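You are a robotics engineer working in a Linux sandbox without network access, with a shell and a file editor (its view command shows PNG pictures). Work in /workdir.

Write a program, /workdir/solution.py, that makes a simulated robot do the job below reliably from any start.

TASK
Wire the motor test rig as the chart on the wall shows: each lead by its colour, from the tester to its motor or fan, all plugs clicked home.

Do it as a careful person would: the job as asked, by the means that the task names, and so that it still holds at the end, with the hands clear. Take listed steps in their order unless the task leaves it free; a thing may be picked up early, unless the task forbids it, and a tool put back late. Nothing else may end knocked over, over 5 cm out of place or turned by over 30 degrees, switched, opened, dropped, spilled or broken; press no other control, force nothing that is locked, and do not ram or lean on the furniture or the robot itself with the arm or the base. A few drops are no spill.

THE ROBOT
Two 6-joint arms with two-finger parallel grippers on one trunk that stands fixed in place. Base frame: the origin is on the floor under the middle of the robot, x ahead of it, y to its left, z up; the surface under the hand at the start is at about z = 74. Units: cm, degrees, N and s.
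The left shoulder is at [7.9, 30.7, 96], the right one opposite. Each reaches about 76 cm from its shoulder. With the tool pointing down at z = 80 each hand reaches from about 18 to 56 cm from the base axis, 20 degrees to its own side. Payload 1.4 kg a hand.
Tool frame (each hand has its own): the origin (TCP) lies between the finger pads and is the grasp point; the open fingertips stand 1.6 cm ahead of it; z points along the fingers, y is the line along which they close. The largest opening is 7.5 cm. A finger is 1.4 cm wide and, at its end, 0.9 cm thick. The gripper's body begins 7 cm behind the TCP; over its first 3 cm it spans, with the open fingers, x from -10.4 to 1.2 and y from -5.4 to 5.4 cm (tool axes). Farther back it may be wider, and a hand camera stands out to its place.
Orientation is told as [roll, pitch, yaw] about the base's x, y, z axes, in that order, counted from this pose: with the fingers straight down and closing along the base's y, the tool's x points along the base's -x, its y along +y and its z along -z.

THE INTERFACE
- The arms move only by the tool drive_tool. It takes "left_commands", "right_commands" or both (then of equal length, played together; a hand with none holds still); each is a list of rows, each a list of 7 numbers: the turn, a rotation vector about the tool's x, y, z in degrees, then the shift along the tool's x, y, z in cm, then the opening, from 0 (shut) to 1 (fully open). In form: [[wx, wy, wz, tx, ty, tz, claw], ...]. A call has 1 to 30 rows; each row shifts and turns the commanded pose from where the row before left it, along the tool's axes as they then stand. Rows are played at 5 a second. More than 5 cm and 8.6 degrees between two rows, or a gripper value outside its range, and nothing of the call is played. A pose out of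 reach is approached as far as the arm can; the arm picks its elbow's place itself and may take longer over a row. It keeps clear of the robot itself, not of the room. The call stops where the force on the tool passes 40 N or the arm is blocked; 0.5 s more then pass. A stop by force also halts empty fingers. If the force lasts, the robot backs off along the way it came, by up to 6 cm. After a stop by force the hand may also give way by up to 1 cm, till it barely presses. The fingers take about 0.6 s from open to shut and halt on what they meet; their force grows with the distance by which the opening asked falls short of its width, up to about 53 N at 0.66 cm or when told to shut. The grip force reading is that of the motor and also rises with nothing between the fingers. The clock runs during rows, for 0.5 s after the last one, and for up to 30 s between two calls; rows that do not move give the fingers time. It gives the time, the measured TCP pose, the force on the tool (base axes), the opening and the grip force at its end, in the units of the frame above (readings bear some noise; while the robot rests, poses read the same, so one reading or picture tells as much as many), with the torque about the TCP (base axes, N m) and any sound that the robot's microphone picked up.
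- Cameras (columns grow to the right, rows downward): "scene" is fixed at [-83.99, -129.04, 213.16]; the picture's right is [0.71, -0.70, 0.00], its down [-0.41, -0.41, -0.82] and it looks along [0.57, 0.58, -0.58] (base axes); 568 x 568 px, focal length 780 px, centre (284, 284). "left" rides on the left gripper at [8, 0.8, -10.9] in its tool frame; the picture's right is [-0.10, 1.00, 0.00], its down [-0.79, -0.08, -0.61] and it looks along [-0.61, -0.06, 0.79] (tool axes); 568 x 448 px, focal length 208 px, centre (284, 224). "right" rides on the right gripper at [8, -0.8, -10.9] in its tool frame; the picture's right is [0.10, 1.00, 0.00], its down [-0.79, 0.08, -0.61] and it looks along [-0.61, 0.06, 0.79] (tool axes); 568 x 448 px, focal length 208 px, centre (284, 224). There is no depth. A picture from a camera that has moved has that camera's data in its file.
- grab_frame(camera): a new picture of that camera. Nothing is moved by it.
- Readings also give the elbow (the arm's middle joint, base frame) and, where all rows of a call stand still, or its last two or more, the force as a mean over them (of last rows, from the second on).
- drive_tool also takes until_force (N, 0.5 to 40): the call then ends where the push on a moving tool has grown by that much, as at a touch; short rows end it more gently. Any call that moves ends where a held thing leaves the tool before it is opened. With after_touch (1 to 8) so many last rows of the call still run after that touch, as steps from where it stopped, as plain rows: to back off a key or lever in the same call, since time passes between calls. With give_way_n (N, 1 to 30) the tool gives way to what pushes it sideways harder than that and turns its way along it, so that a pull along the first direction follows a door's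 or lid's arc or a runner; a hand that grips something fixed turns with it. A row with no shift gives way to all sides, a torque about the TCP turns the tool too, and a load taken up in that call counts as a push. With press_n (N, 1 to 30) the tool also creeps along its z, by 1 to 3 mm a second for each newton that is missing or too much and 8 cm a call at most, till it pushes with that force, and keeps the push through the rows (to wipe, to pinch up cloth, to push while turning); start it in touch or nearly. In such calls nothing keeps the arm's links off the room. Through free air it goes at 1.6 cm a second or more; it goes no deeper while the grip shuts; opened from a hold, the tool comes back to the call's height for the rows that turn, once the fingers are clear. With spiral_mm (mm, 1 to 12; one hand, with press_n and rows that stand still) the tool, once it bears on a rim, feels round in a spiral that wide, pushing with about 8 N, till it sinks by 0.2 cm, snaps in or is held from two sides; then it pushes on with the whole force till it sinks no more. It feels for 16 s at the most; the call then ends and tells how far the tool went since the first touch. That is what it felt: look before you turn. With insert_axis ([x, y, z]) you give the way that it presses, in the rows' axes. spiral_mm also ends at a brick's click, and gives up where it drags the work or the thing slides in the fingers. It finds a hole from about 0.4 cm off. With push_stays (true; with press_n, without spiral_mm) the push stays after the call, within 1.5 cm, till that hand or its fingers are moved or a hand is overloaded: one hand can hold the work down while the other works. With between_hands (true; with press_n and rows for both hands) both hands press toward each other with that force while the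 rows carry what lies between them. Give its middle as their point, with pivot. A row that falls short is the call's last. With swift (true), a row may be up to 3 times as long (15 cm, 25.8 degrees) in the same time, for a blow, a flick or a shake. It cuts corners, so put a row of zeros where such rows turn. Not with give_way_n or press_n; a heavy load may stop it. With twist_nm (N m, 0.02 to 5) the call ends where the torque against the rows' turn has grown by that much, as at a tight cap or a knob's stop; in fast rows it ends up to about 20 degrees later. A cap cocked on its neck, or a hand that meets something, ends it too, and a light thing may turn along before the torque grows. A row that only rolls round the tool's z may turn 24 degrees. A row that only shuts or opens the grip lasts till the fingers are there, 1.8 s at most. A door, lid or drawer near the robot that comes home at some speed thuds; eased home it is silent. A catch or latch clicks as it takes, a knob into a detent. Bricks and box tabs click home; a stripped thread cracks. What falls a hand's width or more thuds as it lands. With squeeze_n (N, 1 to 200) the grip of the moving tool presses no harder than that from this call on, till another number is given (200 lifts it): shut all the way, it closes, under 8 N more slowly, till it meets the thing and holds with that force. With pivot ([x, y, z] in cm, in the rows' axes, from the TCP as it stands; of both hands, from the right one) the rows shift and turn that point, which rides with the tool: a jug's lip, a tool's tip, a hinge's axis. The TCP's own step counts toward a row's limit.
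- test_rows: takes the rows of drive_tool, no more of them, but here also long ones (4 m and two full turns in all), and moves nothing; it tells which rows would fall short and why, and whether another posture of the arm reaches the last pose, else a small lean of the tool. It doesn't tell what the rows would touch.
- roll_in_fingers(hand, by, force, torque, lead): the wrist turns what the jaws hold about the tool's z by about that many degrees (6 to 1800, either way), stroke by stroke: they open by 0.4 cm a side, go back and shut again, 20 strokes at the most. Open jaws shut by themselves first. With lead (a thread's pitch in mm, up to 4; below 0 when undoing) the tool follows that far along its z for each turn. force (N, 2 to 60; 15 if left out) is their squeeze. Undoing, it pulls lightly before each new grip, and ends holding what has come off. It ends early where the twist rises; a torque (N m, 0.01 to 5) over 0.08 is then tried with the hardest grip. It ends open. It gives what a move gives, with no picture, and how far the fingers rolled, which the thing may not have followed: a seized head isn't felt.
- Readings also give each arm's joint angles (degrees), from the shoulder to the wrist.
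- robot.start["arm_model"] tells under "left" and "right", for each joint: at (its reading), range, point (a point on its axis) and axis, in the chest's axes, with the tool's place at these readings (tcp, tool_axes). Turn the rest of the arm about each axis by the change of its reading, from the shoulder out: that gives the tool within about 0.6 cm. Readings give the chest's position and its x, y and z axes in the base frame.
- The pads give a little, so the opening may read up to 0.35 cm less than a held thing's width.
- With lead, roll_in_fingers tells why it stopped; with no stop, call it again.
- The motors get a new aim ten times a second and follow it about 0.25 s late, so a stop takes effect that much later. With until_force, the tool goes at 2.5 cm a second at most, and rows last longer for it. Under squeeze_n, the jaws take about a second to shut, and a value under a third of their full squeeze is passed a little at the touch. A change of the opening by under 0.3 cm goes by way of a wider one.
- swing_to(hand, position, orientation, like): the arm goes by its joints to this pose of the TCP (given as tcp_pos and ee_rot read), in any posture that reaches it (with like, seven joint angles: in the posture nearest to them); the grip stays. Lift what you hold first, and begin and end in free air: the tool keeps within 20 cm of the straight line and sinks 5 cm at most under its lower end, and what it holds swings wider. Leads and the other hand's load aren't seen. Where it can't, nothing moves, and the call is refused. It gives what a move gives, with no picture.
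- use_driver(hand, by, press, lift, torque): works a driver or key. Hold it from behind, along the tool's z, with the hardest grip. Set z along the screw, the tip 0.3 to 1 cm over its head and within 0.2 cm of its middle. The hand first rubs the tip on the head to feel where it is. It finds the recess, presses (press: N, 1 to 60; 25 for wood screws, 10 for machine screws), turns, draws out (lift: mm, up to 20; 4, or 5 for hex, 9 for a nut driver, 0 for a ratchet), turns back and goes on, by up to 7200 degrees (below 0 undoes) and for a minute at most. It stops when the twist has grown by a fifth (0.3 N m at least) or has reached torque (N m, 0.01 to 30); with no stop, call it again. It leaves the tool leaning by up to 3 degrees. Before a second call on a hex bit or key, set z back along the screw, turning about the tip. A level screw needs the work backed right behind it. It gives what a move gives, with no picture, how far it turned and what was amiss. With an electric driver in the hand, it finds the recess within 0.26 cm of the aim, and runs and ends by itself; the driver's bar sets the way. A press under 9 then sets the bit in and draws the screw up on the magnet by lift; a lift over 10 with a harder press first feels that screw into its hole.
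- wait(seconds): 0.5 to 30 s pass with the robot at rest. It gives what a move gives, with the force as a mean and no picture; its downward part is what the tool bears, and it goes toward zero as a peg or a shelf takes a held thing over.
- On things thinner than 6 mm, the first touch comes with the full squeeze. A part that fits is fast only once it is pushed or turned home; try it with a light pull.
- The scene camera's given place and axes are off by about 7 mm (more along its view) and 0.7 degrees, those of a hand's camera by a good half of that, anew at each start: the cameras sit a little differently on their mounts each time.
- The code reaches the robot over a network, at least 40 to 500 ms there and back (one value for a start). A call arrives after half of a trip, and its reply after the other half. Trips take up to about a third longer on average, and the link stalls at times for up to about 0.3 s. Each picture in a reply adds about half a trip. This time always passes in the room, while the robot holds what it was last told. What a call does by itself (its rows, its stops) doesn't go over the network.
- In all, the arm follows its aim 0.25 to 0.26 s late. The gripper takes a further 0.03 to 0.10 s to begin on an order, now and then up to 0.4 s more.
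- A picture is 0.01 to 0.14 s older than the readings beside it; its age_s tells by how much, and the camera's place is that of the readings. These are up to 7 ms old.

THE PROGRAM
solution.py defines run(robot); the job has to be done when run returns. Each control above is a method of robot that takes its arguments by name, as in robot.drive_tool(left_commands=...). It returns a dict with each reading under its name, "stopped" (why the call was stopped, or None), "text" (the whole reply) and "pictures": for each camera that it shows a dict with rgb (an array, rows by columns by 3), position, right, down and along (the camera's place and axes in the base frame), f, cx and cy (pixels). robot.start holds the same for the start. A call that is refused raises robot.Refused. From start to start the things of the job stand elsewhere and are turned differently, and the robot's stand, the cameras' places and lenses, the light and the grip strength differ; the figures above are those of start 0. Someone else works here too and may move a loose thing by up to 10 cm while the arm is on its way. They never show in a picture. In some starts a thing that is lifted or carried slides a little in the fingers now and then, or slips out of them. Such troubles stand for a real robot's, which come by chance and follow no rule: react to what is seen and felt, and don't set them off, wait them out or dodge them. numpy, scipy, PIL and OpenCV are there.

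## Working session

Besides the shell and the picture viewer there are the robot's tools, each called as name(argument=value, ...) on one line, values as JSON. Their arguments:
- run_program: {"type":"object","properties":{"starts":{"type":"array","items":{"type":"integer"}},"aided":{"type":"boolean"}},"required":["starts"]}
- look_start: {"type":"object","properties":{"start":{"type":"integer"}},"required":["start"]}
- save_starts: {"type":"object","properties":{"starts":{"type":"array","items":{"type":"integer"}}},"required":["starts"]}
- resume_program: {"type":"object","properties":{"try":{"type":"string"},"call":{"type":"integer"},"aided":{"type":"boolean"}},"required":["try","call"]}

Start 0 reads:
t: 0.0
left_tcp_pos: [29.52, 40.44, 99.67]
left_ee_rot: [0.5, 0.1, 0.1]
left_wrist_force: [-0.6, 0.1, 0.4]
left_ft_torque: [0.0, 0.04, 0.01]
left_width: 7.49
left_grasp_force: 0.1
left_joint angles: [-20.2, 5.7, 0.0, 94.8, 79.4, 90.6, -20.0]
left_elbow: [10.34, 31.59, 122.27]
right_tcp_pos: [31.15, -24.24, 99.82]
right_ee_rot: [0.3, -0.1, 0.2]
right_wrist_force: [-0.2, 0.1, -0.2]
right_ft_torque: [-0.01, 0.02, -0.01]
right_width: 7.52
right_grasp_force: 0.1
right_joint angles: [10.9, 6.2, 0.0, 93.9, 79.7, 89.7, 10.7]
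right_elbow: [11.12, -29.21, 122.35]
chest position: [-0.01, 0.0, 96.0]
chest axes: [[1.0, 0.0004, 0.0], [-0.0004, 1.0, 0.0], [0.0, 0.0, 1.0]]
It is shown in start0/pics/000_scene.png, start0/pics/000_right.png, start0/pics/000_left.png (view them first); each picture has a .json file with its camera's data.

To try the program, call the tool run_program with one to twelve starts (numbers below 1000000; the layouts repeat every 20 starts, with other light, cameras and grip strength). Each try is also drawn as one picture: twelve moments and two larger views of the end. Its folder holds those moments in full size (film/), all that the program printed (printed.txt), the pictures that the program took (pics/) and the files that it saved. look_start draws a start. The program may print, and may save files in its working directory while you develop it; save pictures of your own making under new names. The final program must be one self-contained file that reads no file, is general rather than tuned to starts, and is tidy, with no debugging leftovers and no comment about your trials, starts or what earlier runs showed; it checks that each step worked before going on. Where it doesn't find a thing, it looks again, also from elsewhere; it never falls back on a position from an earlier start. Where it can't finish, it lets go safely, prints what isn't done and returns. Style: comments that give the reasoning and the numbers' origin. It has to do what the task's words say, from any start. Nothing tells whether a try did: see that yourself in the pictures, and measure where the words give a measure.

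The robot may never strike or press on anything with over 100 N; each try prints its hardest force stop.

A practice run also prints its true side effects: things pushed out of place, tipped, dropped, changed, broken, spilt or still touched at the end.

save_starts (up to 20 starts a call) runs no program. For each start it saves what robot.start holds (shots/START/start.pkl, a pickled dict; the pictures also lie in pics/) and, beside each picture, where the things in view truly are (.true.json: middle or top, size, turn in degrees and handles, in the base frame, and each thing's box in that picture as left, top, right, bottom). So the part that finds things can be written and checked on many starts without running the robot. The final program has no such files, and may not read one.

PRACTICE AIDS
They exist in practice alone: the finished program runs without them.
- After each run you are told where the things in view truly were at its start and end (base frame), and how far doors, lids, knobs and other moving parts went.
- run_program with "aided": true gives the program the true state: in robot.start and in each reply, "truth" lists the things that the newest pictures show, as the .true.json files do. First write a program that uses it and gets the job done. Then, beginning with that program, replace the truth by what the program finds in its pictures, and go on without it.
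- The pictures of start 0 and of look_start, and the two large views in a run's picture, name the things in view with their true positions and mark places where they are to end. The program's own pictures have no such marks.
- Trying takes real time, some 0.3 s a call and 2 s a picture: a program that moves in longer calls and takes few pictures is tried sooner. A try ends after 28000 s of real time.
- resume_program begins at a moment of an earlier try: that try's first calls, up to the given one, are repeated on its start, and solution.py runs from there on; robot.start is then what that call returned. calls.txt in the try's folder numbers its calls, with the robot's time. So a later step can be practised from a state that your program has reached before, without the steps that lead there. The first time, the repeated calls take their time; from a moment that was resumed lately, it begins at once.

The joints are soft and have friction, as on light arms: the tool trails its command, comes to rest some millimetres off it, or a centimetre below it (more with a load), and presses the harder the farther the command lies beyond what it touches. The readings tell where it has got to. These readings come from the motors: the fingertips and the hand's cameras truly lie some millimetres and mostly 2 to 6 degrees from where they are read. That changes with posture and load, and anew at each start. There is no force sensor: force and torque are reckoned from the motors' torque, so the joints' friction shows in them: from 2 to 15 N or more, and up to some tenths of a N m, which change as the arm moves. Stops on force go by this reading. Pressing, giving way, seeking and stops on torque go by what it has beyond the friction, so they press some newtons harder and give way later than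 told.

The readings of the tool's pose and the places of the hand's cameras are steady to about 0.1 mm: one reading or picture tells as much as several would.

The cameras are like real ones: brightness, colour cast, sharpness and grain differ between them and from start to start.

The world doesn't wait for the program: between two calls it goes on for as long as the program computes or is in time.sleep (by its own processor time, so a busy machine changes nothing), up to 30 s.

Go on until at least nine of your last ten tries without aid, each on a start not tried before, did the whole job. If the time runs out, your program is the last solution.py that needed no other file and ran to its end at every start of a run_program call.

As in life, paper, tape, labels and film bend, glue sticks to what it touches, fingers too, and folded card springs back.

```bash
cd /workdir; ls -laR . | head -50; cat start0/pics/*.json; nproc; python3 -c "import sys,numpy,scipy,cv2;print(sys.version,numpy.__version__,scipy.__version__,cv2.__version__)"
```

```text
.:
total 16
drwxr-xr-x  4 agent agent 4096 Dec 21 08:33 .
drwxr-xr-x 22 root  root  4096 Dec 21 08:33 ..
drwxr-xr-x  2 agent agent 4096 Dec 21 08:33 pics
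drwxr-xr-x  3 agent agent 4096 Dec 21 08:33 start0

./pics:
total 8
drwxr-xr-x 2 agent agent 4096 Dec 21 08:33 .
drwxr-xr-x 4 agent agent 4096 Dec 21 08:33 ..

./start0:
total 12
drwxr-xr-x 3 agent agent 4096 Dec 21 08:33 .
drwxr-xr-x 4 agent agent 4096 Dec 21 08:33 ..
drwxr-xr-x 2 agent agent 4096 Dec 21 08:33 pics

./start0/pics:
total 1108
drwxr-xr-x 2 agent agent   4096 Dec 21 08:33 .
drwxr-xr-x 3 agent agent   4096 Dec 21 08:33 ..
-rw-r--r-- 1 agent agent    196 Jan  1  1970 000_left.json
-rw-r--r-- 1 agent agent 299566 Jan  1  1970 000_left.png
-rw-r--r-- 1 agent agent    195 Jan  1  1970 000_right.json
-rw-r--r-- 1 agent agent 325431 Jan  1  1970 000_right.png
-rw-r--r-- 1 agent agent    198 Jan  1  1970 000_scene.json
-rw-r--r-- 1 agent agent 481951 Jan  1  1970 000_scene.png
{"position": [21.58, 41.05, 110.66], "right": [0.094, 0.9955, 0.0098], "down": [0.7877, -0.0804, 0.6107], "along": [0.6087, -0.0498, -0.7918], "f": 207.9, "cx": 284.0, "cy": 224.0, "age_s": 0.048}{"position": [23.15, -25.23, 110.66], "right": [-0.102, 0.9947, 0.0051], "down": [0.7843, 0.0773, 0.6156], "along": [0.612, 0.0668, -0.7881], "f": 207.9, "cx": 284.0, "cy": 224.0, "age_s": 0.036}{"position": [-83.99, -129.04, 213.16], "right": [0.7113, -0.7029, 0.0], "down": [-0.406, -0.4108, -0.8163], "along": [0.5738, 0.5806, -0.5776], "f": 780.3, "cx": 284.0, "cy": 284.0, "age_s": 0.056}2
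3.13.15 (main, Aug  5 2026, 12:25:43) [GCC 15.3.0] 2.3.5 1.16.1 4.12.0
```

View /workdir/start0/pics/000_scene.png

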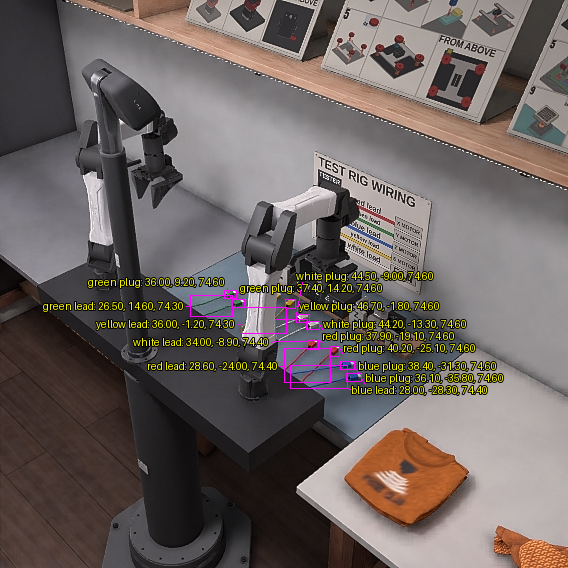

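View /workdir/start0/pics/000_right.png

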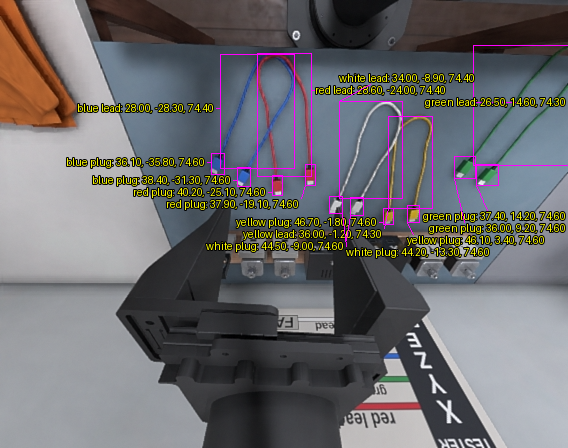

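View /workdir/start0/pics/000_left.png

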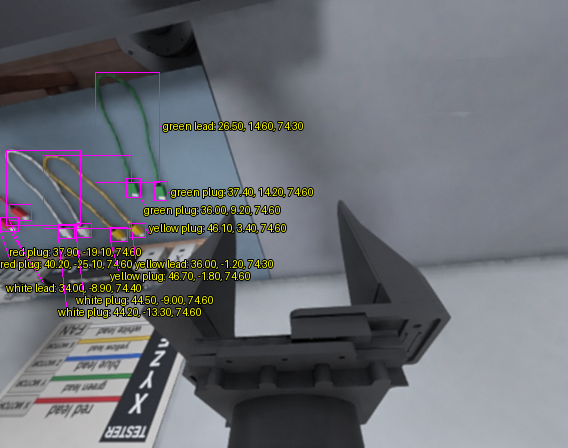

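save_starts(starts=[0,1,2,3,4,5,6,7,8,9,10,11,12,13,14,15,16,17,18,19])

```text
shots/0: start.pkl, pics/000_scene.true.json, pics/000_right.true.json, pics/000_left.true.json
shots/1: start.pkl, pics/000_scene.true.json, pics/000_right.true.json, pics/000_left.true.json
shots/2: start.pkl, pics/000_scene.true.json, pics/000_right.true.json, pics/000_left.true.json
shots/3: start.pkl, pics/000_scene.true.json, pics/000_right.true.json, pics/000_left.true.json
shots/4: start.pkl, pics/000_scene.true.json, pics/000_right.true.json, pics/000_left.true.json
shots/5: start.pkl, pics/000_scene.true.json, pics/000_right.true.json, pics/000_left.true.json
shots/6: start.pkl, pics/000_scene.true.json, pics/000_right.true.json, pics/000_left.true.json
shots/7: start.pkl, pics/000_scene.true.json, pics/000_right.true.json, pics/000_left.true.json
shots/8: start.pkl, pics/000_scene.true.json, pics/000_right.true.json, pics/000_left.true.json
shots/9: start.pkl, pics/000_scene.true.json, pics/000_right.true.json, pics/000_left.true.json
shots/10: start.pkl, pics/000_scene.true.json, pics/000_right.true.json, pics/000_left.true.json
shots/11: start.pkl, pics/000_scene.true.json, pics/000_right.true.json, pics/000_left.true.json
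shots/12: start.pkl, pics/000_scene.true.json, pics/000_right.true.json, pics/000_left.true.json
shots/13: start.pkl, pics/000_scene.true.json, pics/000_right.true.json, pics/000_left.true.json
shots/14: start.pkl, pics/000_scene.true.json, pics/000_right.true.json, pics/000_left.true.json
shots/15: start.pkl, pics/000_scene.true.json, pics/000_right.true.json, pics/000_left.true.json
shots/16: start.pkl, pics/000_scene.true.json, pics/000_right.true.json, pics/000_left.true.json
shots/17: start.pkl, pics/000_scene.true.json, pics/000_right.true.json, pics/000_left.true.json
shots/18: start.pkl, pics/000_scene.true.json, pics/000_right.true.json, pics/000_left.true.json
shots/19: start.pkl, pics/000_scene.true.json, pics/000_right.true.json, pics/000_left.true.json
```

look_start(start=1)

```text
t: 0.0
left_tcp_pos: [25.8, 46.11, 102.93]
left_ee_rot: [0.6, 0.1, 0.3]
left_wrist_force: [0.6, -0.7, 0.6]
left_ft_torque: [0.03, 0.02, -0.02]
left_width: 7.51
left_grasp_force: 0.1
left_joint angles: [-33.3, 4.8, 0.0, 88.4, 86.6, 90.5, -33.1]
left_elbow: [9.24, 32.09, 122.69]
right_tcp_pos: [31.02, -12.48, 99.82]
right_ee_rot: [0.0, -0.1, 0.3]
right_wrist_force: [-0.4, -0.4, -1.0]
right_ft_torque: [-0.05, -0.02, 0.04]
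right_width: 7.49
right_grasp_force: 0.2
right_joint angles: [30.8, 15.6, 0.0, 82.7, 81.7, 90.1, 30.6]
right_elbow: [13.5, -25.28, 121.55]
chest position: [-0.01, -0.01, 96.0]
chest axes: [[1.0, 0.0004, 0.0], [-0.0004, 1.0, 0.0], [0.0, 0.0, 1.0]]
pictures: runs/002_start1/pics/000_scene.png, runs/002_start1/pics/000_right.png, runs/002_start1/pics/000_left.png
```

```bash
cd /workdir; ls shots/0 shots/0/pics; cat shots/0/pics/000_scene.true.json; echo; python3 -c "
import pickle,pprint
s=pickle.load(open('shots/0/start.pkl','rb'))
for k,v in s.items():
    if k=='pictures':
        for c,p in v.items(): print(c,{a:(b if a!='rgb' else b.shape) for a,b in p.items()})
    else: print(k); pprint.pprint(v,width=200)
"
```

```text
shots/0:
pics
start.pkl

shots/0/pics:
000_left.json
000_left.png
000_left.true.json
000_right.json
000_right.png
000_right.true.json
000_scene.json
000_scene.png
000_scene.true.json
{"time_s": 0.0, "things": [{"name": "red lead", "centre": [28.6, -24.0, 74.4], "corners": [[21.5, -23.8, 74.5], [21.8, -27.4, 74.6], [38.4, -25.3, 74.6], [36.1, -19.3, 74.6]], "top_z": 74.6, "box": [284, 348, 330, 382]}, {"name": "red plug", "centre": [37.9, -19.1, 74.6], "size": [1.6, 1.2, 3.9], "yaw": -83.0, "tilt": 90, "foot_top_z": [74.0, 75.2], "box": [307, 340, 318, 349]}, {"name": "red plug", "centre": [40.2, -25.1, 74.6], "size": [1.6, 1.2, 3.9], "yaw": -84.0, "tilt": 90, "foot_top_z": [74.0, 75.2], "box": [329, 346, 339, 356]}, {"name": "green lead", "centre": [26.5, 14.6, 74.3], "corners": [[19.1, 14.8, 74.2], [34.3, 9.6, 74.6], [35.8, 14.6, 74.6], [20.7, 18.2, 74.2]], "top_z": 74.6, "box": [190, 295, 232, 316]}, {"name": "green plug", "centre": [37.4, 14.2, 74.6], "size": [1.6, 1.2, 3.9], "yaw": -106.0, "tilt": 90, "foot_top_z": [74.0, 75.2], "box": [224, 290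, 236, 298]}, {"name": "green plug", "centre": [36.0, 9.2, 74.6], "size": [1.6, 1.2, 3.9], "yaw": -106.0, "tilt": 90, "foot_top_z": [74.0, 75.2], "box": [231, 299, 244, 307]}, {"name": "blue lead", "centre": [28.0, -28.3, 74.4], "corners": [[21.1, -26.8, 74.2], [34.6, -34.9, 74.6], [36.9, -30.4, 74.6], [23.6, -22.9, 74.3]], "top_z": 74.6, "box": [290, 365, 347, 388]}, {"name": "blue plug", "centre": [38.4, -31.3, 74.6], "size": [1.6, 1.2, 3.9], "yaw": -120.0, "tilt": 89, "foot_top_z": [74.0, 75.2], "box": [340, 361, 354, 369]}, {"name": "blue plug", "centre": [36.1, -35.8, 74.6], "size": [1.6, 1.2, 3.9], "yaw": -119.0, "tilt": 90, "foot_top_z": [74.0, 75.2], "box": [346, 373, 361, 381]}, {"name": "yellow lead", "centre": [36.0, -1.2, 74.3], "corners": [[28.7, -0.7, 74.2], [29.9, -5.0, 74.2], [45.0, -2.1, 74.6], [44.4, 3.0, 74.6]], "top_z": 74.6, "box": [241, 307, 286, 333]}, {"name": "yellow plug", "centre": [46.1, 3.4, 74.6], "size": [1.6, 1.2, 3.9], "yaw": -79.0, "tilt": 90, "foot_top_z": [74.0, 75.2]}, {"name": "yellow plug", "centre": [46.7, -1.8, 74.6], "size": [1.6, 1.2, 3.9], "yaw": -79.0, "tilt": 90, "foot_top_z": [74.0, 75.2], "box": [285, 299, 295, 308]}, {"name": "white lead", "centre": [34.0, -8.9, 74.4], "corners": [[26.7, -9.6, 74.2], [42.5, -12.9, 74.6], [42.8, -8.5, 74.6], [27.6, -6.0, 74.5]], "top_z": 74.6, "box": [275, 319, 307, 341]}, {"name": "white plug", "centre": [44.5, -9.0, 74.6], "size": [1.6, 1.2, 3.9], "yaw": -106.0, "tilt": 90, "foot_top_z": [74.0, 75.2], "box": [296, 314, 309, 322]}, {"name": "white plug", "centre": [44.2, -13.3, 74.6], "size": [1.6, 1.2, 3.9], "yaw": -106.0, "tilt": 90, "foot_top_z": [74.0, 75.2], "box": [306, 321, 319, 329]}]}
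stopped
None
text
('t: 0.0\n'
 'left_tcp_pos: [29.52, 40.44, 99.67]\n'
 'left_ee_rot: [0.5, 0.1, 0.1]\n'
 'left_wrist_force: [-0.6, 0.1, 0.4]\n'
 'left_ft_torque: [0.0, 0.04, 0.01]\n'
 'left_width: 7.49\n'
 'left_grasp_force: 0.1\n'
 'left_joint angles: [-20.2, 5.7, 0.0, 94.8, 79.4, 90.6, -20.0]\n'
 'left_elbow: [10.34, 31.59, 122.27]\n'
 'right_tcp_pos: [31.15, -24.24, 99.82]\n'
 'right_ee_rot: [0.3, -0.1, 0.2]\n'
 'right_wrist_force: [-0.2, 0.1, -0.2]\n'
 'right_ft_torque: [-0.01, 0.02, -0.01]\n'
 'right_width: 7.52\n'
 'right_grasp_force: 0.1\n'
 'right_joint angles: [10.9, 6.2, 0.0, 93.9, 79.7, 89.7, 10.7]\n'
 'right_elbow: [11.12, -29.21, 122.35]\n'
 'chest position: [-0.01, 0.0, 96.0]\n'
 'chest axes: [[1.0, 0.0004, 0.0], [-0.0004, 1.0, 0.0], [0.0, 0.0, 1.0]]')
t
0.0
left_tcp_pos
[29.52, 40.44, 99.67]
left_ee_rot
[0.5, 0.1, 0.1]
left_wrist_force
[-0.6, 0.1, 0.4]
left_ft_torque
[0.0, 0.04, 0.01]
left_width
7.49
left_grasp_force
0.1
left_joint angles
[-20.2, 5.7, 0.0, 94.8, 79.4, 90.6, -20.0]
left_elbow
[10.34, 31.59, 122.27]
right_tcp_pos
[31.15, -24.24, 99.82]
right_ee_rot
[0.3, -0.1, 0.2]
right_wrist_force
[-0.2, 0.1, -0.2]
right_ft_torque
[-0.01, 0.02, -0.01]
right_width
7.52
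right_grasp_force
0.1
right_joint angles
[10.9, 6.2, 0.0, 93.9, 79.7, 89.7, 10.7]
right_elbow
[11.12, -29.21, 122.35]
chest position
[-0.01, 0.0, 96.0]
chest axes
[[1.0, 0.0004, 0.0], [-0.0004, 1.0, 0.0], [0.0, 0.0, 1.0]]
scene {'position': array([ -83.99, -129.04,  213.16]), 'right': array([ 0.7113, -0.7029,  0.    ]), 'down': array([-0.406 , -0.4108, -0.8163]), 'along': array([ 0.5738,  0.5806, -0.5776]), 'f': 780.3, 'cx': 284.0, 'cy': 284.0, 'age_s': 0.056, 'rgb': (568, 568, 3)}
right {'position': array([ 23.15, -25.23, 110.66]), 'right': array([-0.102 ,  0.9947,  0.0051]), 'down': array([0.7843, 0.0773, 0.6156]), 'along': array([ 0.612 ,  0.0668, -0.7881]), 'f': 207.9, 'cx': 284.0, 'cy': 224.0, 'age_s': 0.036, 'rgb': (448, 568, 3)}
left {'position': array([ 21.58,  41.05, 110.66]), 'right': array([0.094 , 0.9955, 0.0098]), 'down': array([ 0.7877, -0.0804,  0.6107]), 'along': array([ 0.6087, -0.0498, -0.7918]), 'f': 207.9, 'cx': 284.0, 'cy': 224.0, 'age_s': 0.048, 'rgb': (448, 568, 3)}
arm_model
{'left': {'at': [-20.15, 5.69, 0.0, 94.83, 79.4, 90.56, -20.03],
          'axis': [[0.0, 0.0, -1.0], [-0.3445, 0.9388, 0.0], [0.0, 0.0, 0.0], [-0.3445, 0.9388, 0.0], [-0.3445, 0.9388, 0.0], [0.9388, 0.3445, 0.0014], [0.002, -0.0096, 1.0]],
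          'point': [[6.0, 30.0, -4.09], [7.88, 30.69, 0.0], [7.88, 30.69, 0.0], [10.33, 31.59, 26.27], [33.98, 40.26, 27.7], [37.69, 41.63, 20.3], [33.98, 40.3, 16.77]],
          'range': [[-148.0, 173.0], [-88.0, 118.0], [0.0, 0.0], [2.0, 175.0], [-88.0, 88.0], [2.0, 178.0], [-118.0, 118.0]],
          'slides': [False, False, False, False, False, False, False],
          'tcp': [29.55, 40.42, 3.68],
          'tool_axes': [[-1.0, -0.0021, 0.002], [-0.0021, 1.0, 0.0096], [-0.002, 0.0096, -1.0]]},
 'right': {'at': [10.87, 6.21, 0.0, 93.86, 79.73, 89.72, 10.68],
           'axis': [[0.0, 0.0, 1.0], [-0.1887, 0.982, 0.0], [0.0, 0.0, 0.0], [-0.1887, 0.982, 0.0], [-0.1887, 0.982, 0.0], [-0.982, -0.1887, -0.0035], [0.0025, 0.0055, -1.0]],
           'point': [[6.0, -30.0, -4.09], [7.96, -29.62, 0.0], [7.96, -29.62, 0.0], [10.77, -29.08, 26.25], [35.49, -24.33, 27.87], [39.39, -23.59, 20.48], [35.52, -24.31, 16.94]],
           'range': [[-148.0, 173.0], [-88.0, 118.0], [0.0, 0.0], [2.0, 175.0], [-88.0, 88.0], [2.0, 178.0], [-118.0, 118.0]],
           'slides': [False, False, False, False, False, False, False],
           'tcp': [31.15, -24.25, 3.83],
           'tool_axes': [[-1.0, -0.0034, -0.0025], [-0.0034, 1.0, 0.0055], [0.0025, 0.0055, -1.0]]}}
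```

View /workdir/runs/002_start1/pics/000_scene.png

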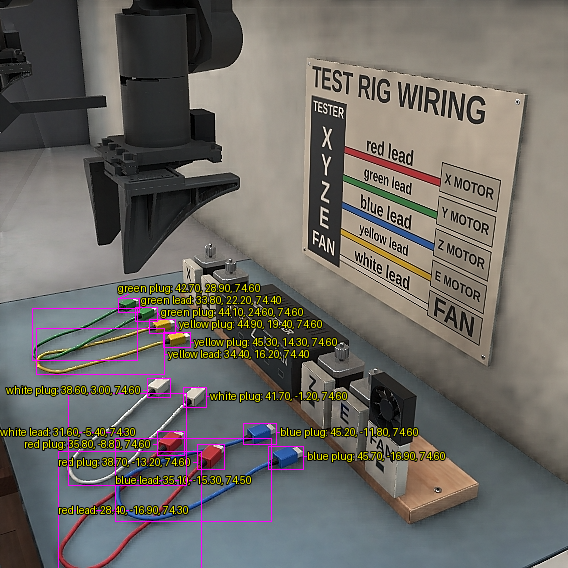

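```bash
cd /workdir; mkdir -p view; cat > montage.py <<'E'
import pickle,numpy as np,cv2
from PIL import Image
for cam in ['scene','right','left']:
    for part in range(0,20,6):
        ims=[]
        for i in range(part,min(part+6,20)):
            s=pickle.load(open(f'shots/{i}/start.pkl','rb'))
            im=s['pictures'][cam]['rgb'].copy()
            cv2.putText(im,str(i),(5,25),0,0.9,(255,255,0),2)
            ims.append(im)
        while len(ims)<6: ims.append(np.zeros_like(ims[0]))
        Image.fromarray(np.vstack([np.hstack(ims[:3]),np.hstack(ims[3:])])).save(f'view/m_{cam}_{part}.png')
for i in range(20):
    s=pickle.load(open(f'shots/{i}/start.pkl','rb'))
    p=s['pictures']['scene']
    print(i,p['position'],p['f'],p['rgb'].shape,s['left_tcp_pos'],s['right_tcp_pos'],s['pictures']['right']['f'],s['pictures']['left']['f'],s['chest position'])
E
python3 montage.py
```

```text
0 [ -83.99 -129.04  213.16] 780.3 (568, 568, 3) [29.52, 40.44, 99.67] [31.15, -24.24, 99.82] 207.9 207.9 [-0.01, 0.0, 96.0]
1 [ 14.33 -71.51 120.14] 711.7 (568, 568, 3) [25.8, 46.11, 102.93] [31.02, -12.48, 99.82] 207.9 207.9 [-0.01, -0.01, 96.0]
2 [ 22.67 -72.09 124.93] 726.6 (568, 568, 3) [25.88, 46.21, 101.87] [30.89, -12.71, 99.84] 207.9 207.9 [0.0, -0.01, 95.99]
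3 [ 24.28  69.24 112.45] 731.6 (568, 568, 3) [27.41, 1.51, 99.81] [32.16, -22.92, 99.82] 207.9 207.9 [0.01, -0.0, 95.99]
4 [  5.94  -2.19 170.93] 529.1 (568, 568, 3) [29.45, 15.67, 99.85] [30.52, -13.54, 101.9] 207.9 207.9 [-0.01, 0.01, 95.99]
5 [  4.72 -69.69 135.51] 541.9 (568, 568, 3) [31.25, 11.97, 99.82] [30.13, -14.33, 99.84] 207.9 207.9 [0.01, -0.0, 96.0]
6 [ 19.14  73.14 111.51] 752.4 (568, 568, 3) [26.23, 7.5, 99.85] [31.86, -23.2, 99.84] 207.9 207.9 [-0.01, -0.01, 96.0]
7 [ 21.53 -61.23 152.72] 504.3 (568, 568, 3) [26.25, 7.49, 99.83] [29.92, -15.03, 99.82] 207.9 207.9 [-0.01, -0.0, 95.99]
8 [ 10.32  49.09 165.26] 566.1 (568, 568, 3) [29.69, 40.47, 99.84] [32.73, -22.17, 99.79] 207.9 207.9 [0.01, -0.02, 95.99]
9 [ -14.08 -112.7   189.16] 780.3 (568, 568, 3) [25.83, 46.07, 102.79] [30.52, -13.49, 99.83] 207.9 207.9 [0.0, -0.02, 96.01]
10 [ -10.8  -128.78  175.61] 780.3 (568, 568, 3) [25.73, 9.29, 102.63] [29.8, -15.09, 99.81] 207.9 207.9 [0.0, 0.01, 96.0]
11 [ -2.19  86.94 159.44] 725.6 (568, 568, 3) [29.52, 15.58, 99.82] [26.03, -45.95, 99.7] 207.9 207.9 [-0.0, 0.01, 96.01]
12 [  2.53  -5.72 176.74] 504.5 (568, 568, 3) [28.07, 42.83, 99.46] [28.52, -17.33, 99.82] 207.9 207.9 [0.01, -0.01, 95.99]
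13 [  2.31 -86.46 109.75] 518.9 (568, 568, 3) [27.35, 1.96, 99.81] [30.8, -24.76, 102.26] 207.9 207.9 [-0.01, 0.01, 95.99]
14 [  8.86 -49.66 165.95] 559.0 (568, 568, 3) [25.83, 46.04, 99.64] [26.04, -45.88, 99.6] 207.9 207.9 [-0.01, -0.0, 96.0]
15 [ 26.04  68.8  134.22] 672.0 (568, 568, 3) [26.16, 8.06, 99.79] [34.06, -24.97, 99.81] 207.9 207.9 [0.01, -0.01, 96.0]
16 [ 17.19 -70.61 125.2 ] 706.5 (568, 568, 3) [25.8, 46.06, 99.68] [31.24, -11.8, 99.84] 207.9 207.9 [-0.01, 0.02, 95.99]
17 [ 21.18 -76.13 135.98] 505.6 (568, 568, 3) [31.13, 12.13, 99.85] [25.78, -9.15, 99.83] 207.9 207.9 [-0.01, -0.01, 96.0]
18 [ 13.01 -62.49 141.99] 754.2 (568, 568, 3) [29.38, 16.04, 99.81] [26.03, -8.48, 99.81] 207.9 207.9 [0.01, -0.02, 96.01]
19 [ 18.45 -79.22 116.45] 730.1 (568, 568, 3) [31.24, 11.71, 99.82] [29.92, -15.07, 99.82] 207.9 207.9 [-0.0, 0.0, 96.01]
```

View /workdir/view/m_scene_0.png

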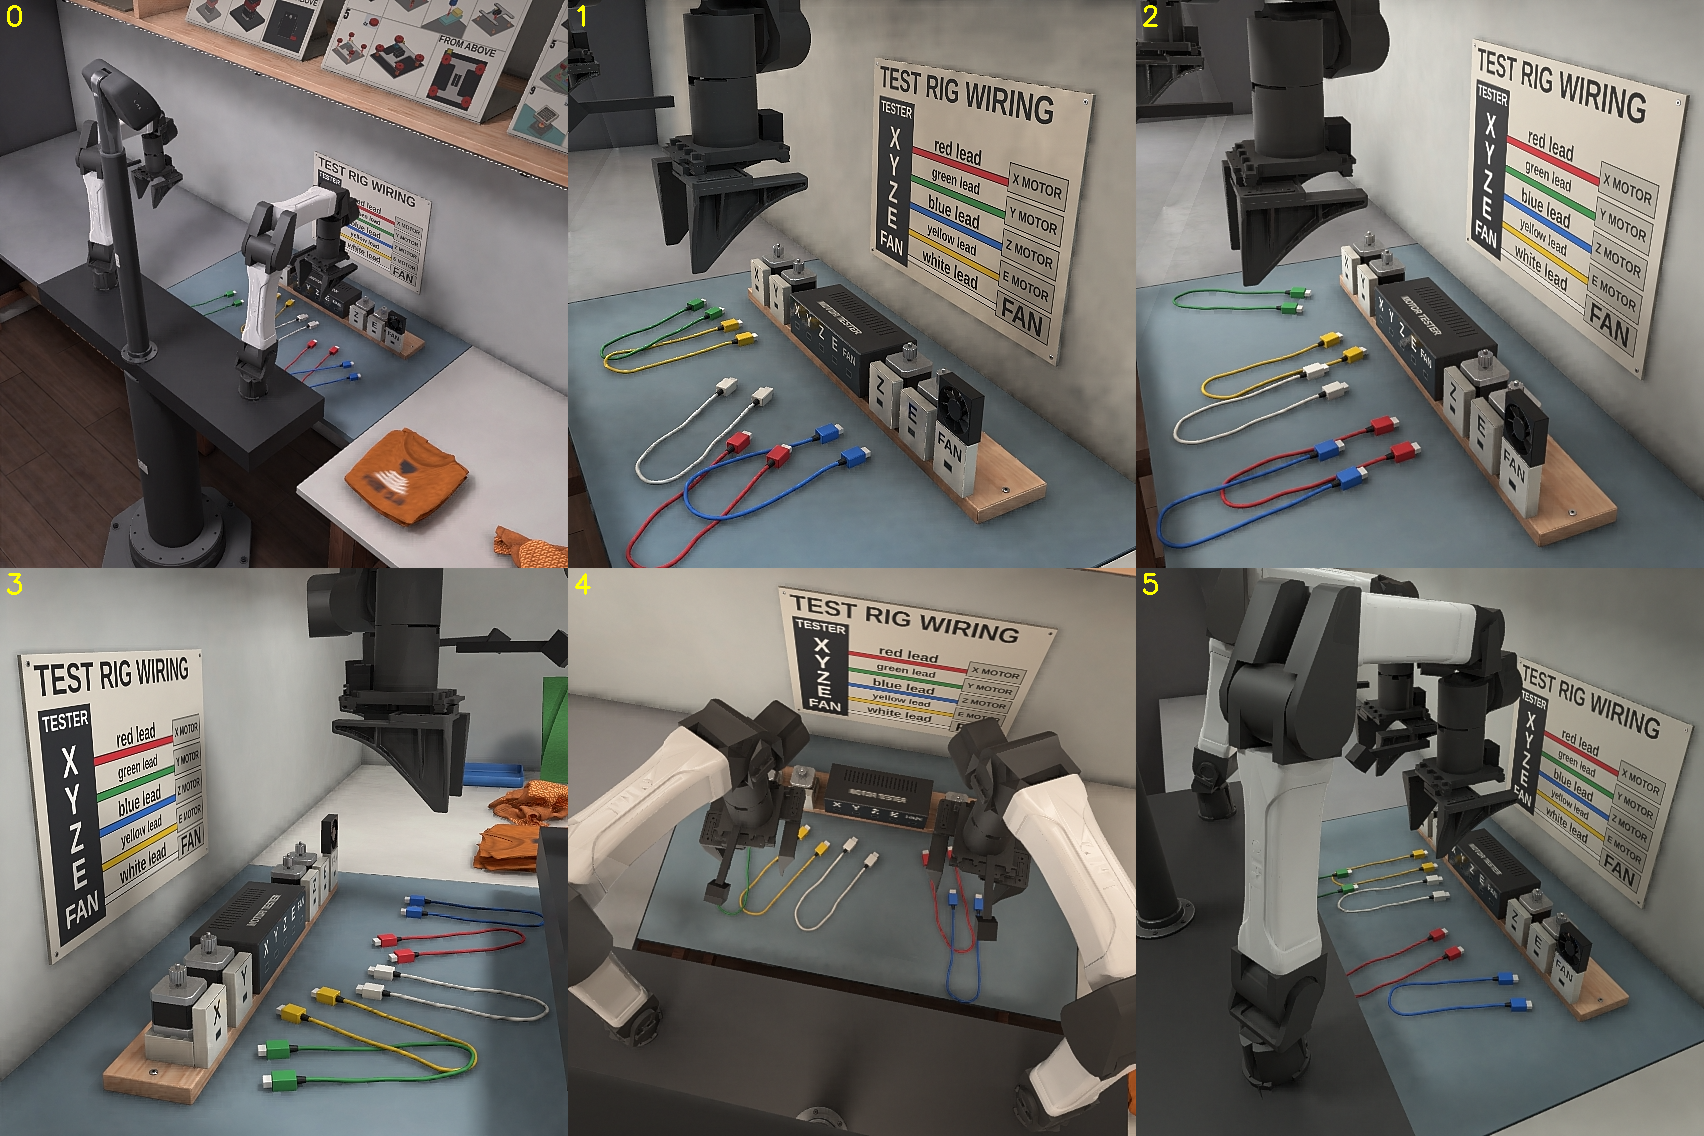

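View /workdir/view/m_scene_6.png

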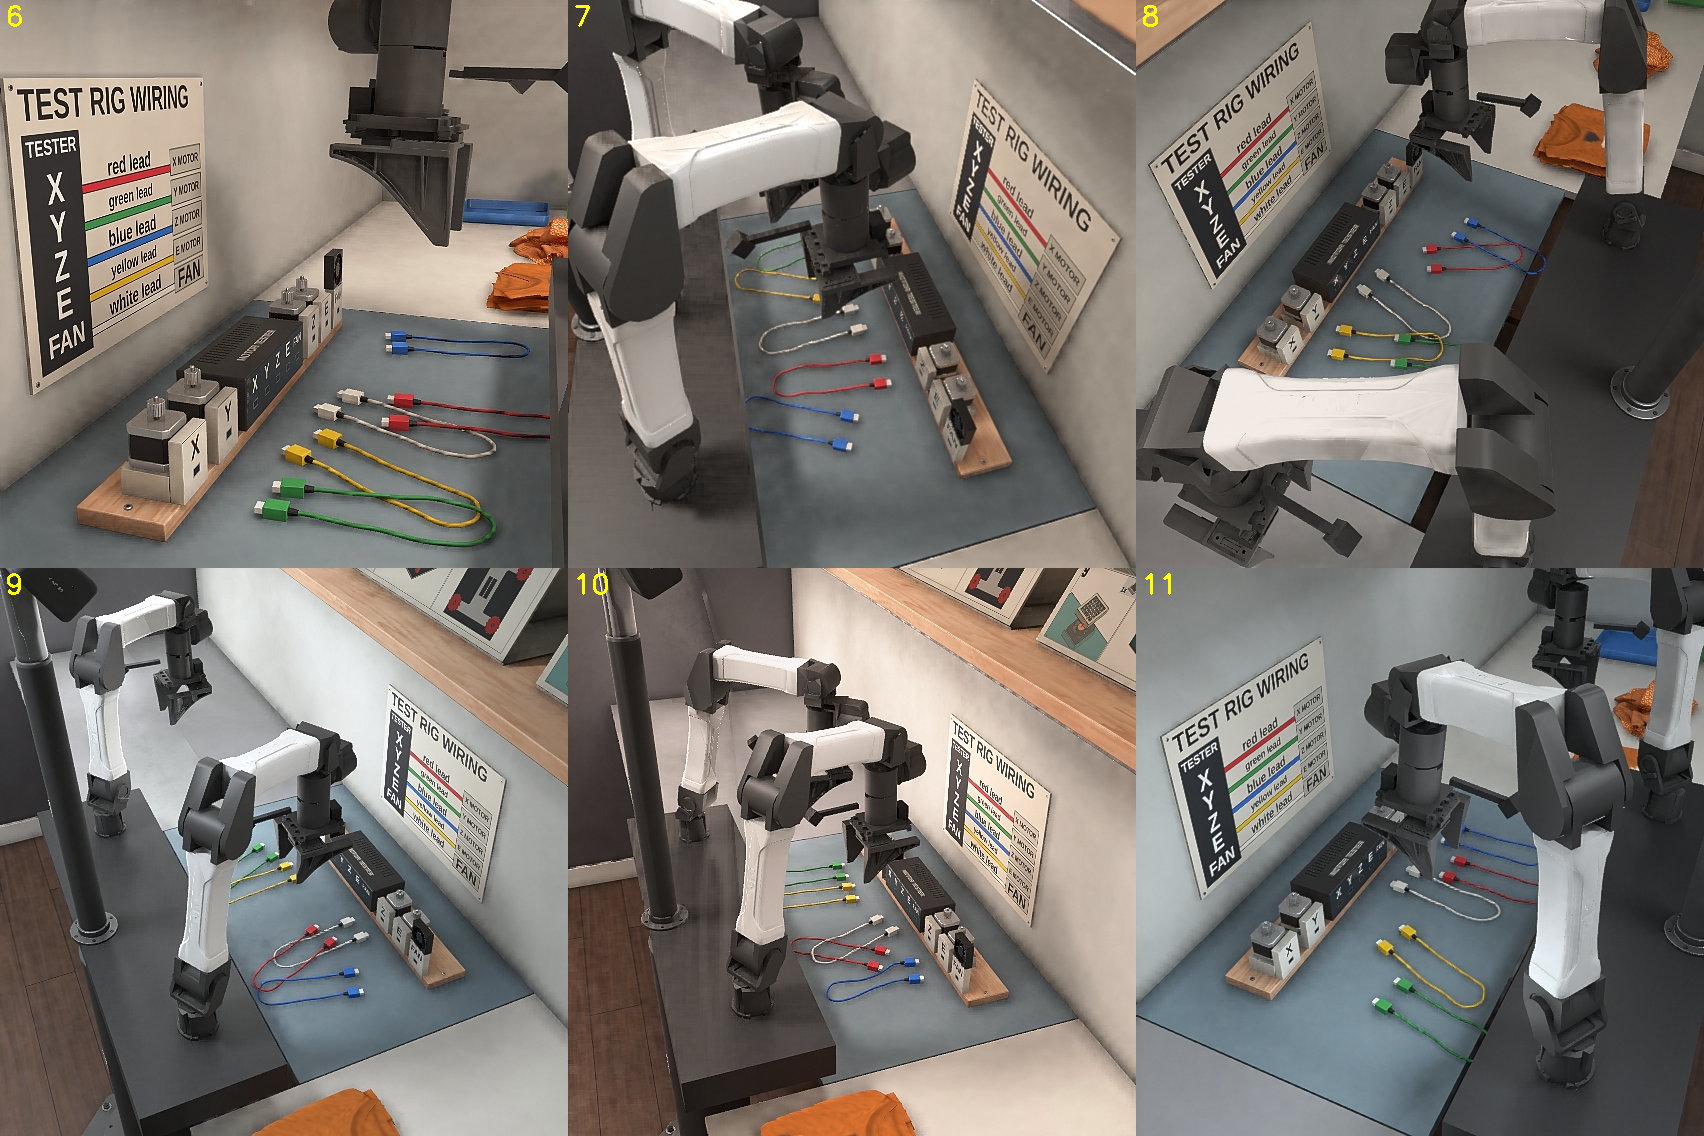

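View /workdir/view/m_scene_12.png

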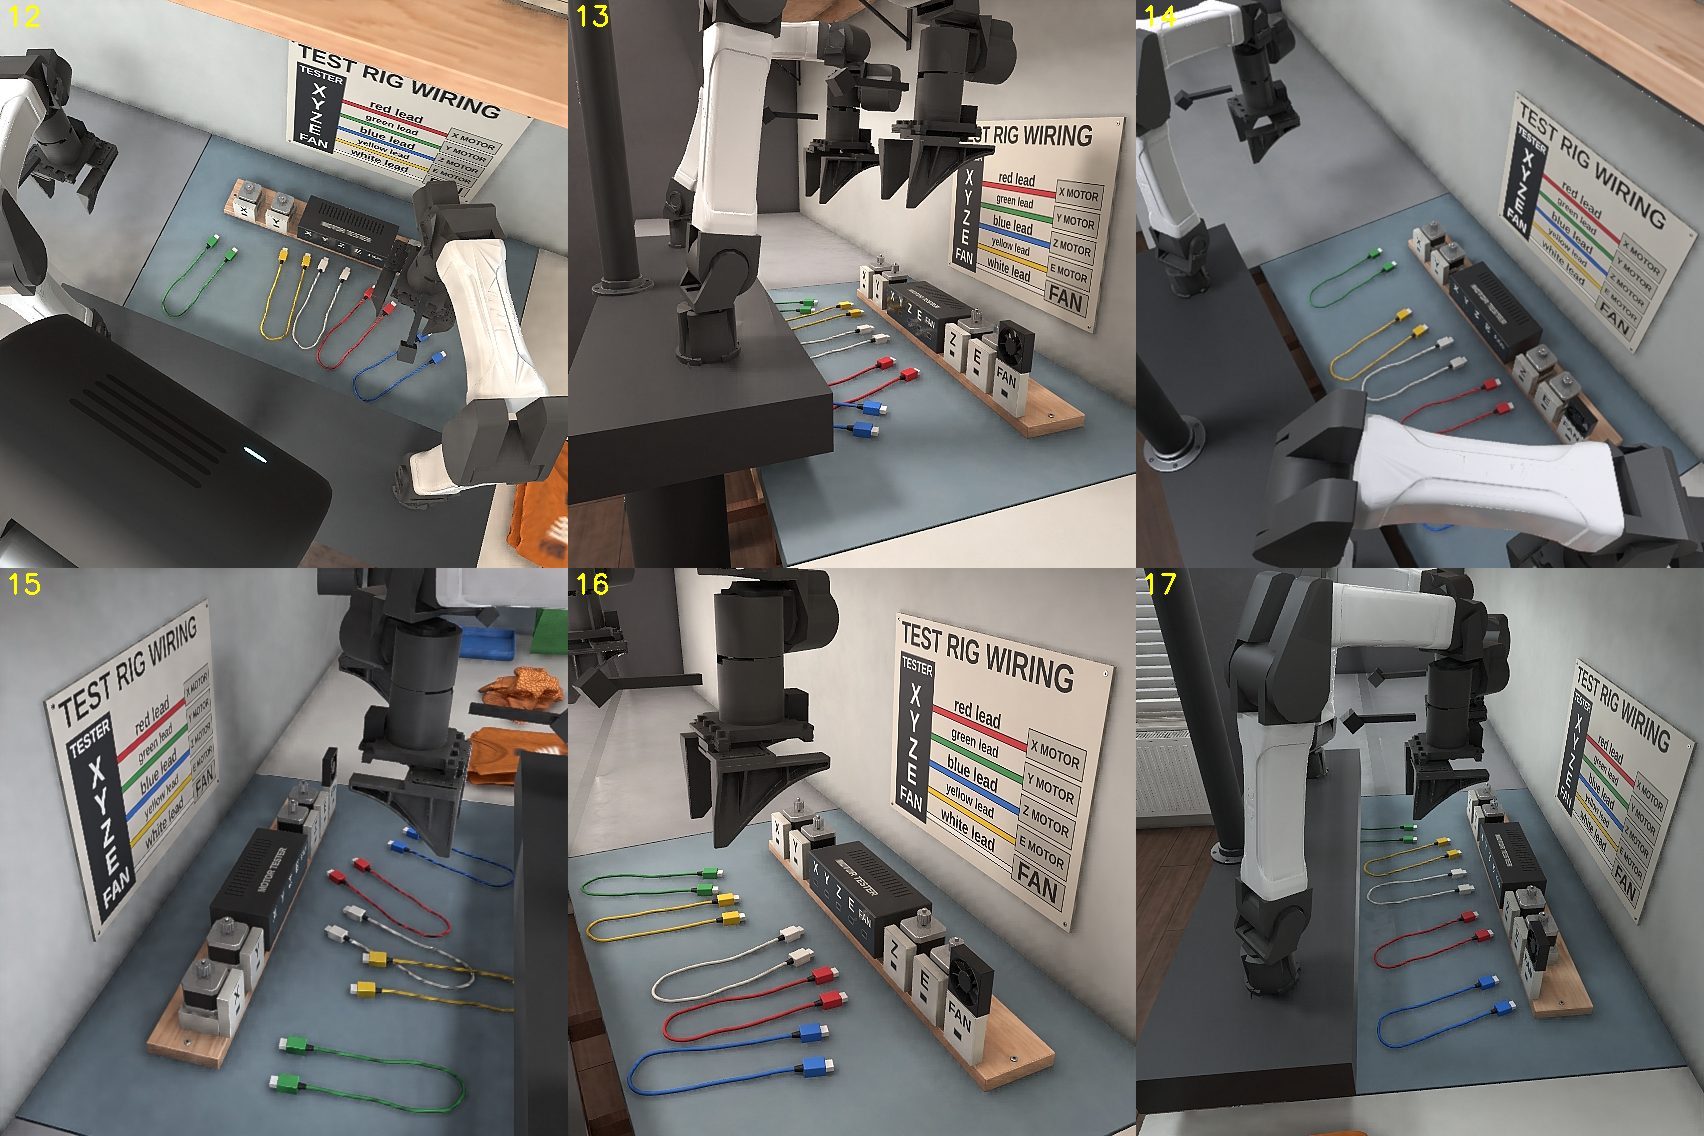

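View /workdir/view/m_right_0.png

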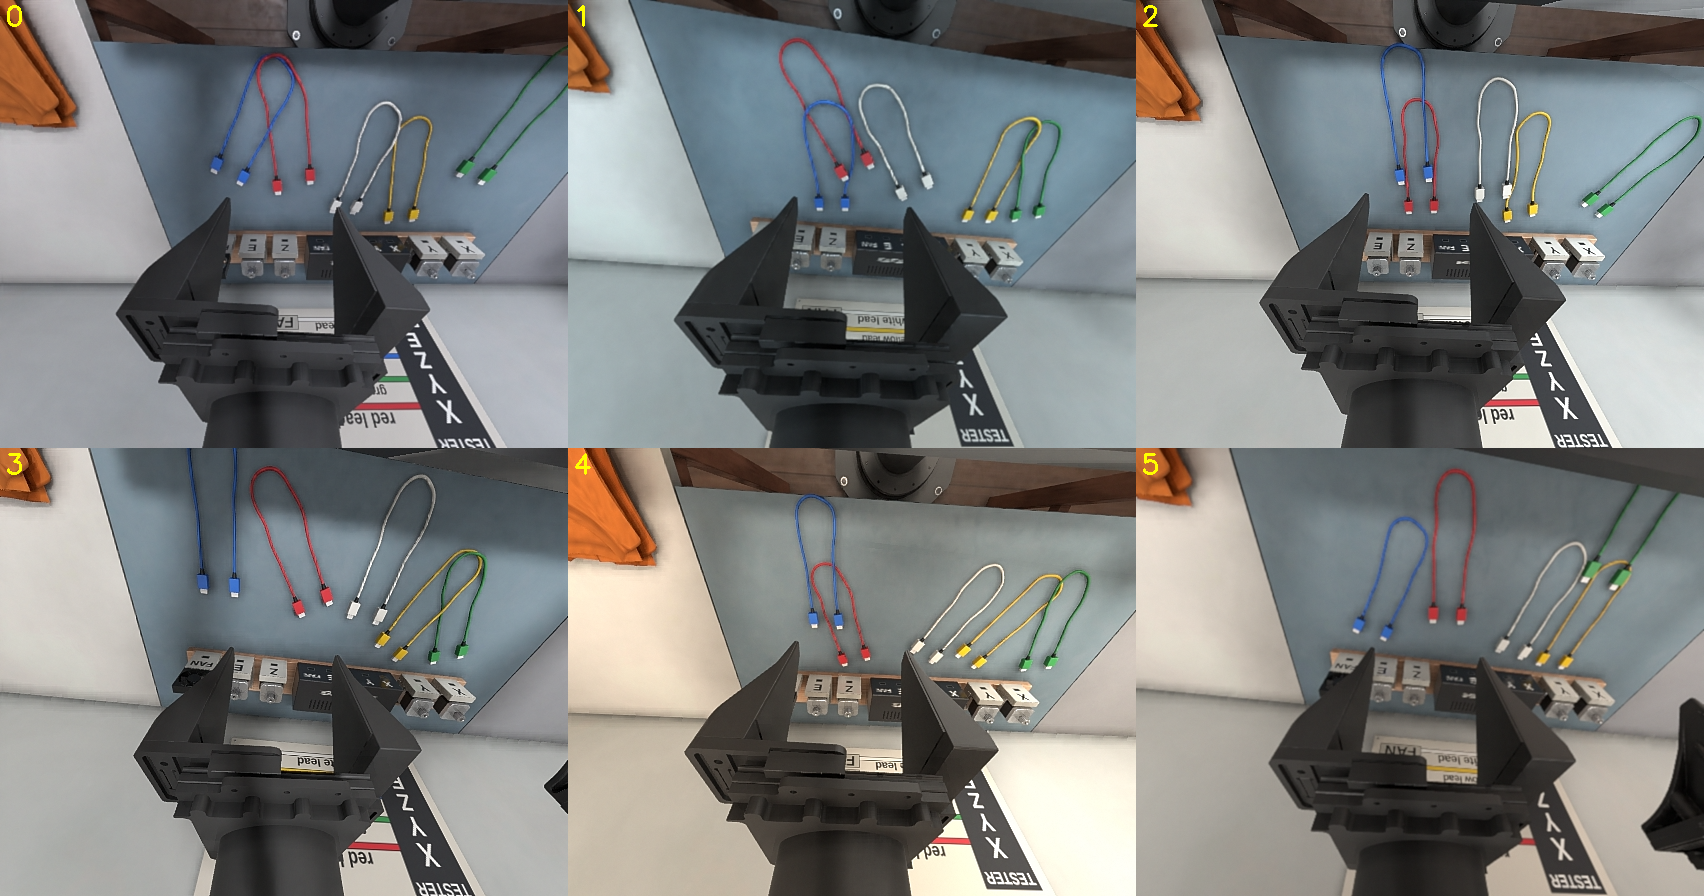

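```bash
cd /workdir; python3 - <<'E'
import json,glob
names=set()
for i in range(20):
    th={}
    for c in ['scene','left','right']:
        for t in json.load(open(f'shots/{i}/pics/000_{c}.true.json'))['things']:
            names.add(t['name'])
            if 'plug' in t['name']: th[(t['name'],tuple(t['centre']))]=t
    print(i,' | '.join(f"{k[0][0]} {k[1][0]:.0f},{k[1][1]:.0f},{(v['yaw']+90):.0f}"+('' if abs(k[1][2]-74.6)<.05 else f' z{k[1][2]} t{v["tilt"]}') for k,v in sorted(th.items(),key=lambda kv:-kv[0][1][1])))
print(names)
E
python3 -c "
import cv2,pickle
from PIL import Image
s=pickle.load(open('/workdir/shots/6/start.pkl','rb'))
im=s['pictures']['scene']['rgb'][240:568,60:460]
Image.fromarray(cv2.resize(im,None,fx=3.5,fy=3.5,interpolation=cv2.INTER_CUBIC)).save('/workdir/view/a.png')"
```

```text
0 g 37,14,-16 | g 36,9,-16 | y 46,3,11 | y 47,-2,11 | w 44,-9,-16 | w 44,-13,-16 | r 38,-19,7 | r 40,-25,6 | b 38,-31,-30 | b 36,-36,-29
1 g 43,29,27 | g 44,25,24 | y 45,19,6 | y 45,14,3 | w 39,3,36 | w 42,-1,36 | r 36,-9,33 | b 45,-12,6 | r 39,-13,33 | b 46,-17,6
2 g 44,28,-28 | g 42,23,-28 | y 44,12,19 | y 46,7,19 | w 40,5,11 | w 41,-0,11 | r 44,-9,4 | b 37,-11,8 | r 45,-14,4 | b 38,-16,10
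3 g 40,14,20 | g 42,9,21 | y 42,2,-19 | y 39,-3,-17 | w 35,-5,-5 | w 34,-11,-5 | r 33,-16,32 | r 35,-20,32 | b 33,-32,1 | b 33,-37,1
4 g 45,30,10 | g 46,25,10 | y 46,15,-30 | y 44,10,-30 | w 45,5,-27 | w 43,0,-27 | r 45,-10,19 | r 47,-15,20 | b 38,-16,8 | b 38,-21,5
5 y 42,18,-4 | g 26,17,-2 | y 42,12,-4 | g 25,12,-1 | w 41,8,-11 | w 40,3,-11 | r 36,-7,9 | r 36,-12,8 | b 41,-20,-21 | b 40,-25,-23
6 g 39,17,4 | g 39,13,10 | y 40,7,-23 | y 38,2,-23 | r 32,-4,8 | w 40,-4,-17 | w 38,-9,-12 | r 32,-10,5 | b 36,-27,12 | b 37,-32,12
7 g 39,25,15 | g 41,20,15 | y 35,10,-27 | y 33,5,-27 | w 38,1,3 | w 38,-4,3 | r 40,-12,-7 | r 39,-17,-7 | b 32,-22,-27 | b 30,-26,-27
8 y 45,10,14 | g 34,6,20 | y 46,4,14 | g 35,1,20 | w 47,-5,-15 | w 46,-10,-15 | r 37,-16,27 | r 40,-20,32 | b 36,-26,-7 | b 35,-31,-4
9 g 38,23,22 | g 40,18,21 | y 41,14,3 | y 42,9,1 | r 38,-7,22 | w 46,-8,4 | r 40,-12,24 | w 46,-13,4 | b 39,-21,-14 | b 38,-26,-16
10 g 38,24,-8 | g 38,19,-8 | y 38,15,-9 | y 37,10,-9 | w 40,0,17 | w 41,-5,19 | r 37,-10,-35 | r 34,-14,-38 | b 41,-16,-13 | b 40,-21,-13
11 g 35,23,-12 | g 34,18,-11 | y 41,12,-21 | y 39,7,-20 | w 46,-3,-6 | w 45,-8,-6 | r 38,-10,0 | r 38,-15,0 | b 43,-20,2 | b 43,-25,2
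12 g 38,23,-16 | g 37,18,-16 | y 41,8,8 | y 42,2,7 | w 42,-1,-4 | w 42,-7,-4 | r 40,-13,-22 | r 38,-18,-22 | b 35,-26,-38 | b 32,-30,-38
13 g 30,16,-22 | y 36,12,4 | g 28,12,-22 | y 36,7,4 | w 35,-2,11 | w 36,-7,11 | r 33,-17,20 | r 35,-22,20 | b 26,-29,-33 | b 23,-33,-33
14 g 43,30,9 | g 44,25,9 | y 40,12,9 | y 41,7,9 | w 44,2,-3 | w 44,-3,-3 | r 47,-10,-9 | r 46,-16,-9 | b 42,-24,-7
15 g 38,24,5 | g 39,19,5 | y 33,8,11 | y 32,2,7 z74.8 t88 | w 38,-1,-22 | w 37,-6,-21 | r 41,-14,-36 | r 38,-18,-36 | b 34,-25,-21 | b 32,-30,-21
16 g 40,24,-24 | g 38,19,-24 | y 40,15,-10 | y 39,10,-10 | w 45,3,13 | w 44,-3,13 | r 45,-8,-1 | r 44,-12,-4 | b 39,-16,-14 | b 38,-21,-18
17 g 27,23,-5 | g 26,18,-5 | y 34,16,18 | y 35,11,18 | w 35,4,7 | w 36,-1,7 | r 35,-9,18 | r 37,-14,18 | b 36,-24,16 | b 37,-29,16
18 g 37,25,20 | g 39,20,20 | y 40,12,10 | y 41,7,10 | w 47,3,7 | r 36,-0,-10 | w 47,-2,7 | r 35,-5,-11 | b 39,-11,-9 | b 38,-16,-9
19 g 32,24,-9 | g 31,19,-9 | y 36,12,-31 | w 42,8,5 | y 33,7,-31 | w 43,3,5 | r 37,-6,6 | r 38,-11,6 | b 27,-12,-10 | b 26,-17,-10
{'white lead', 'green plug', 'blue lead', 'yellow lead', 'red plug', 'folded orange t-shirt', 'yellow plug', 'white plug', 'blue plug', 'green lead', 'red lead'}
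```

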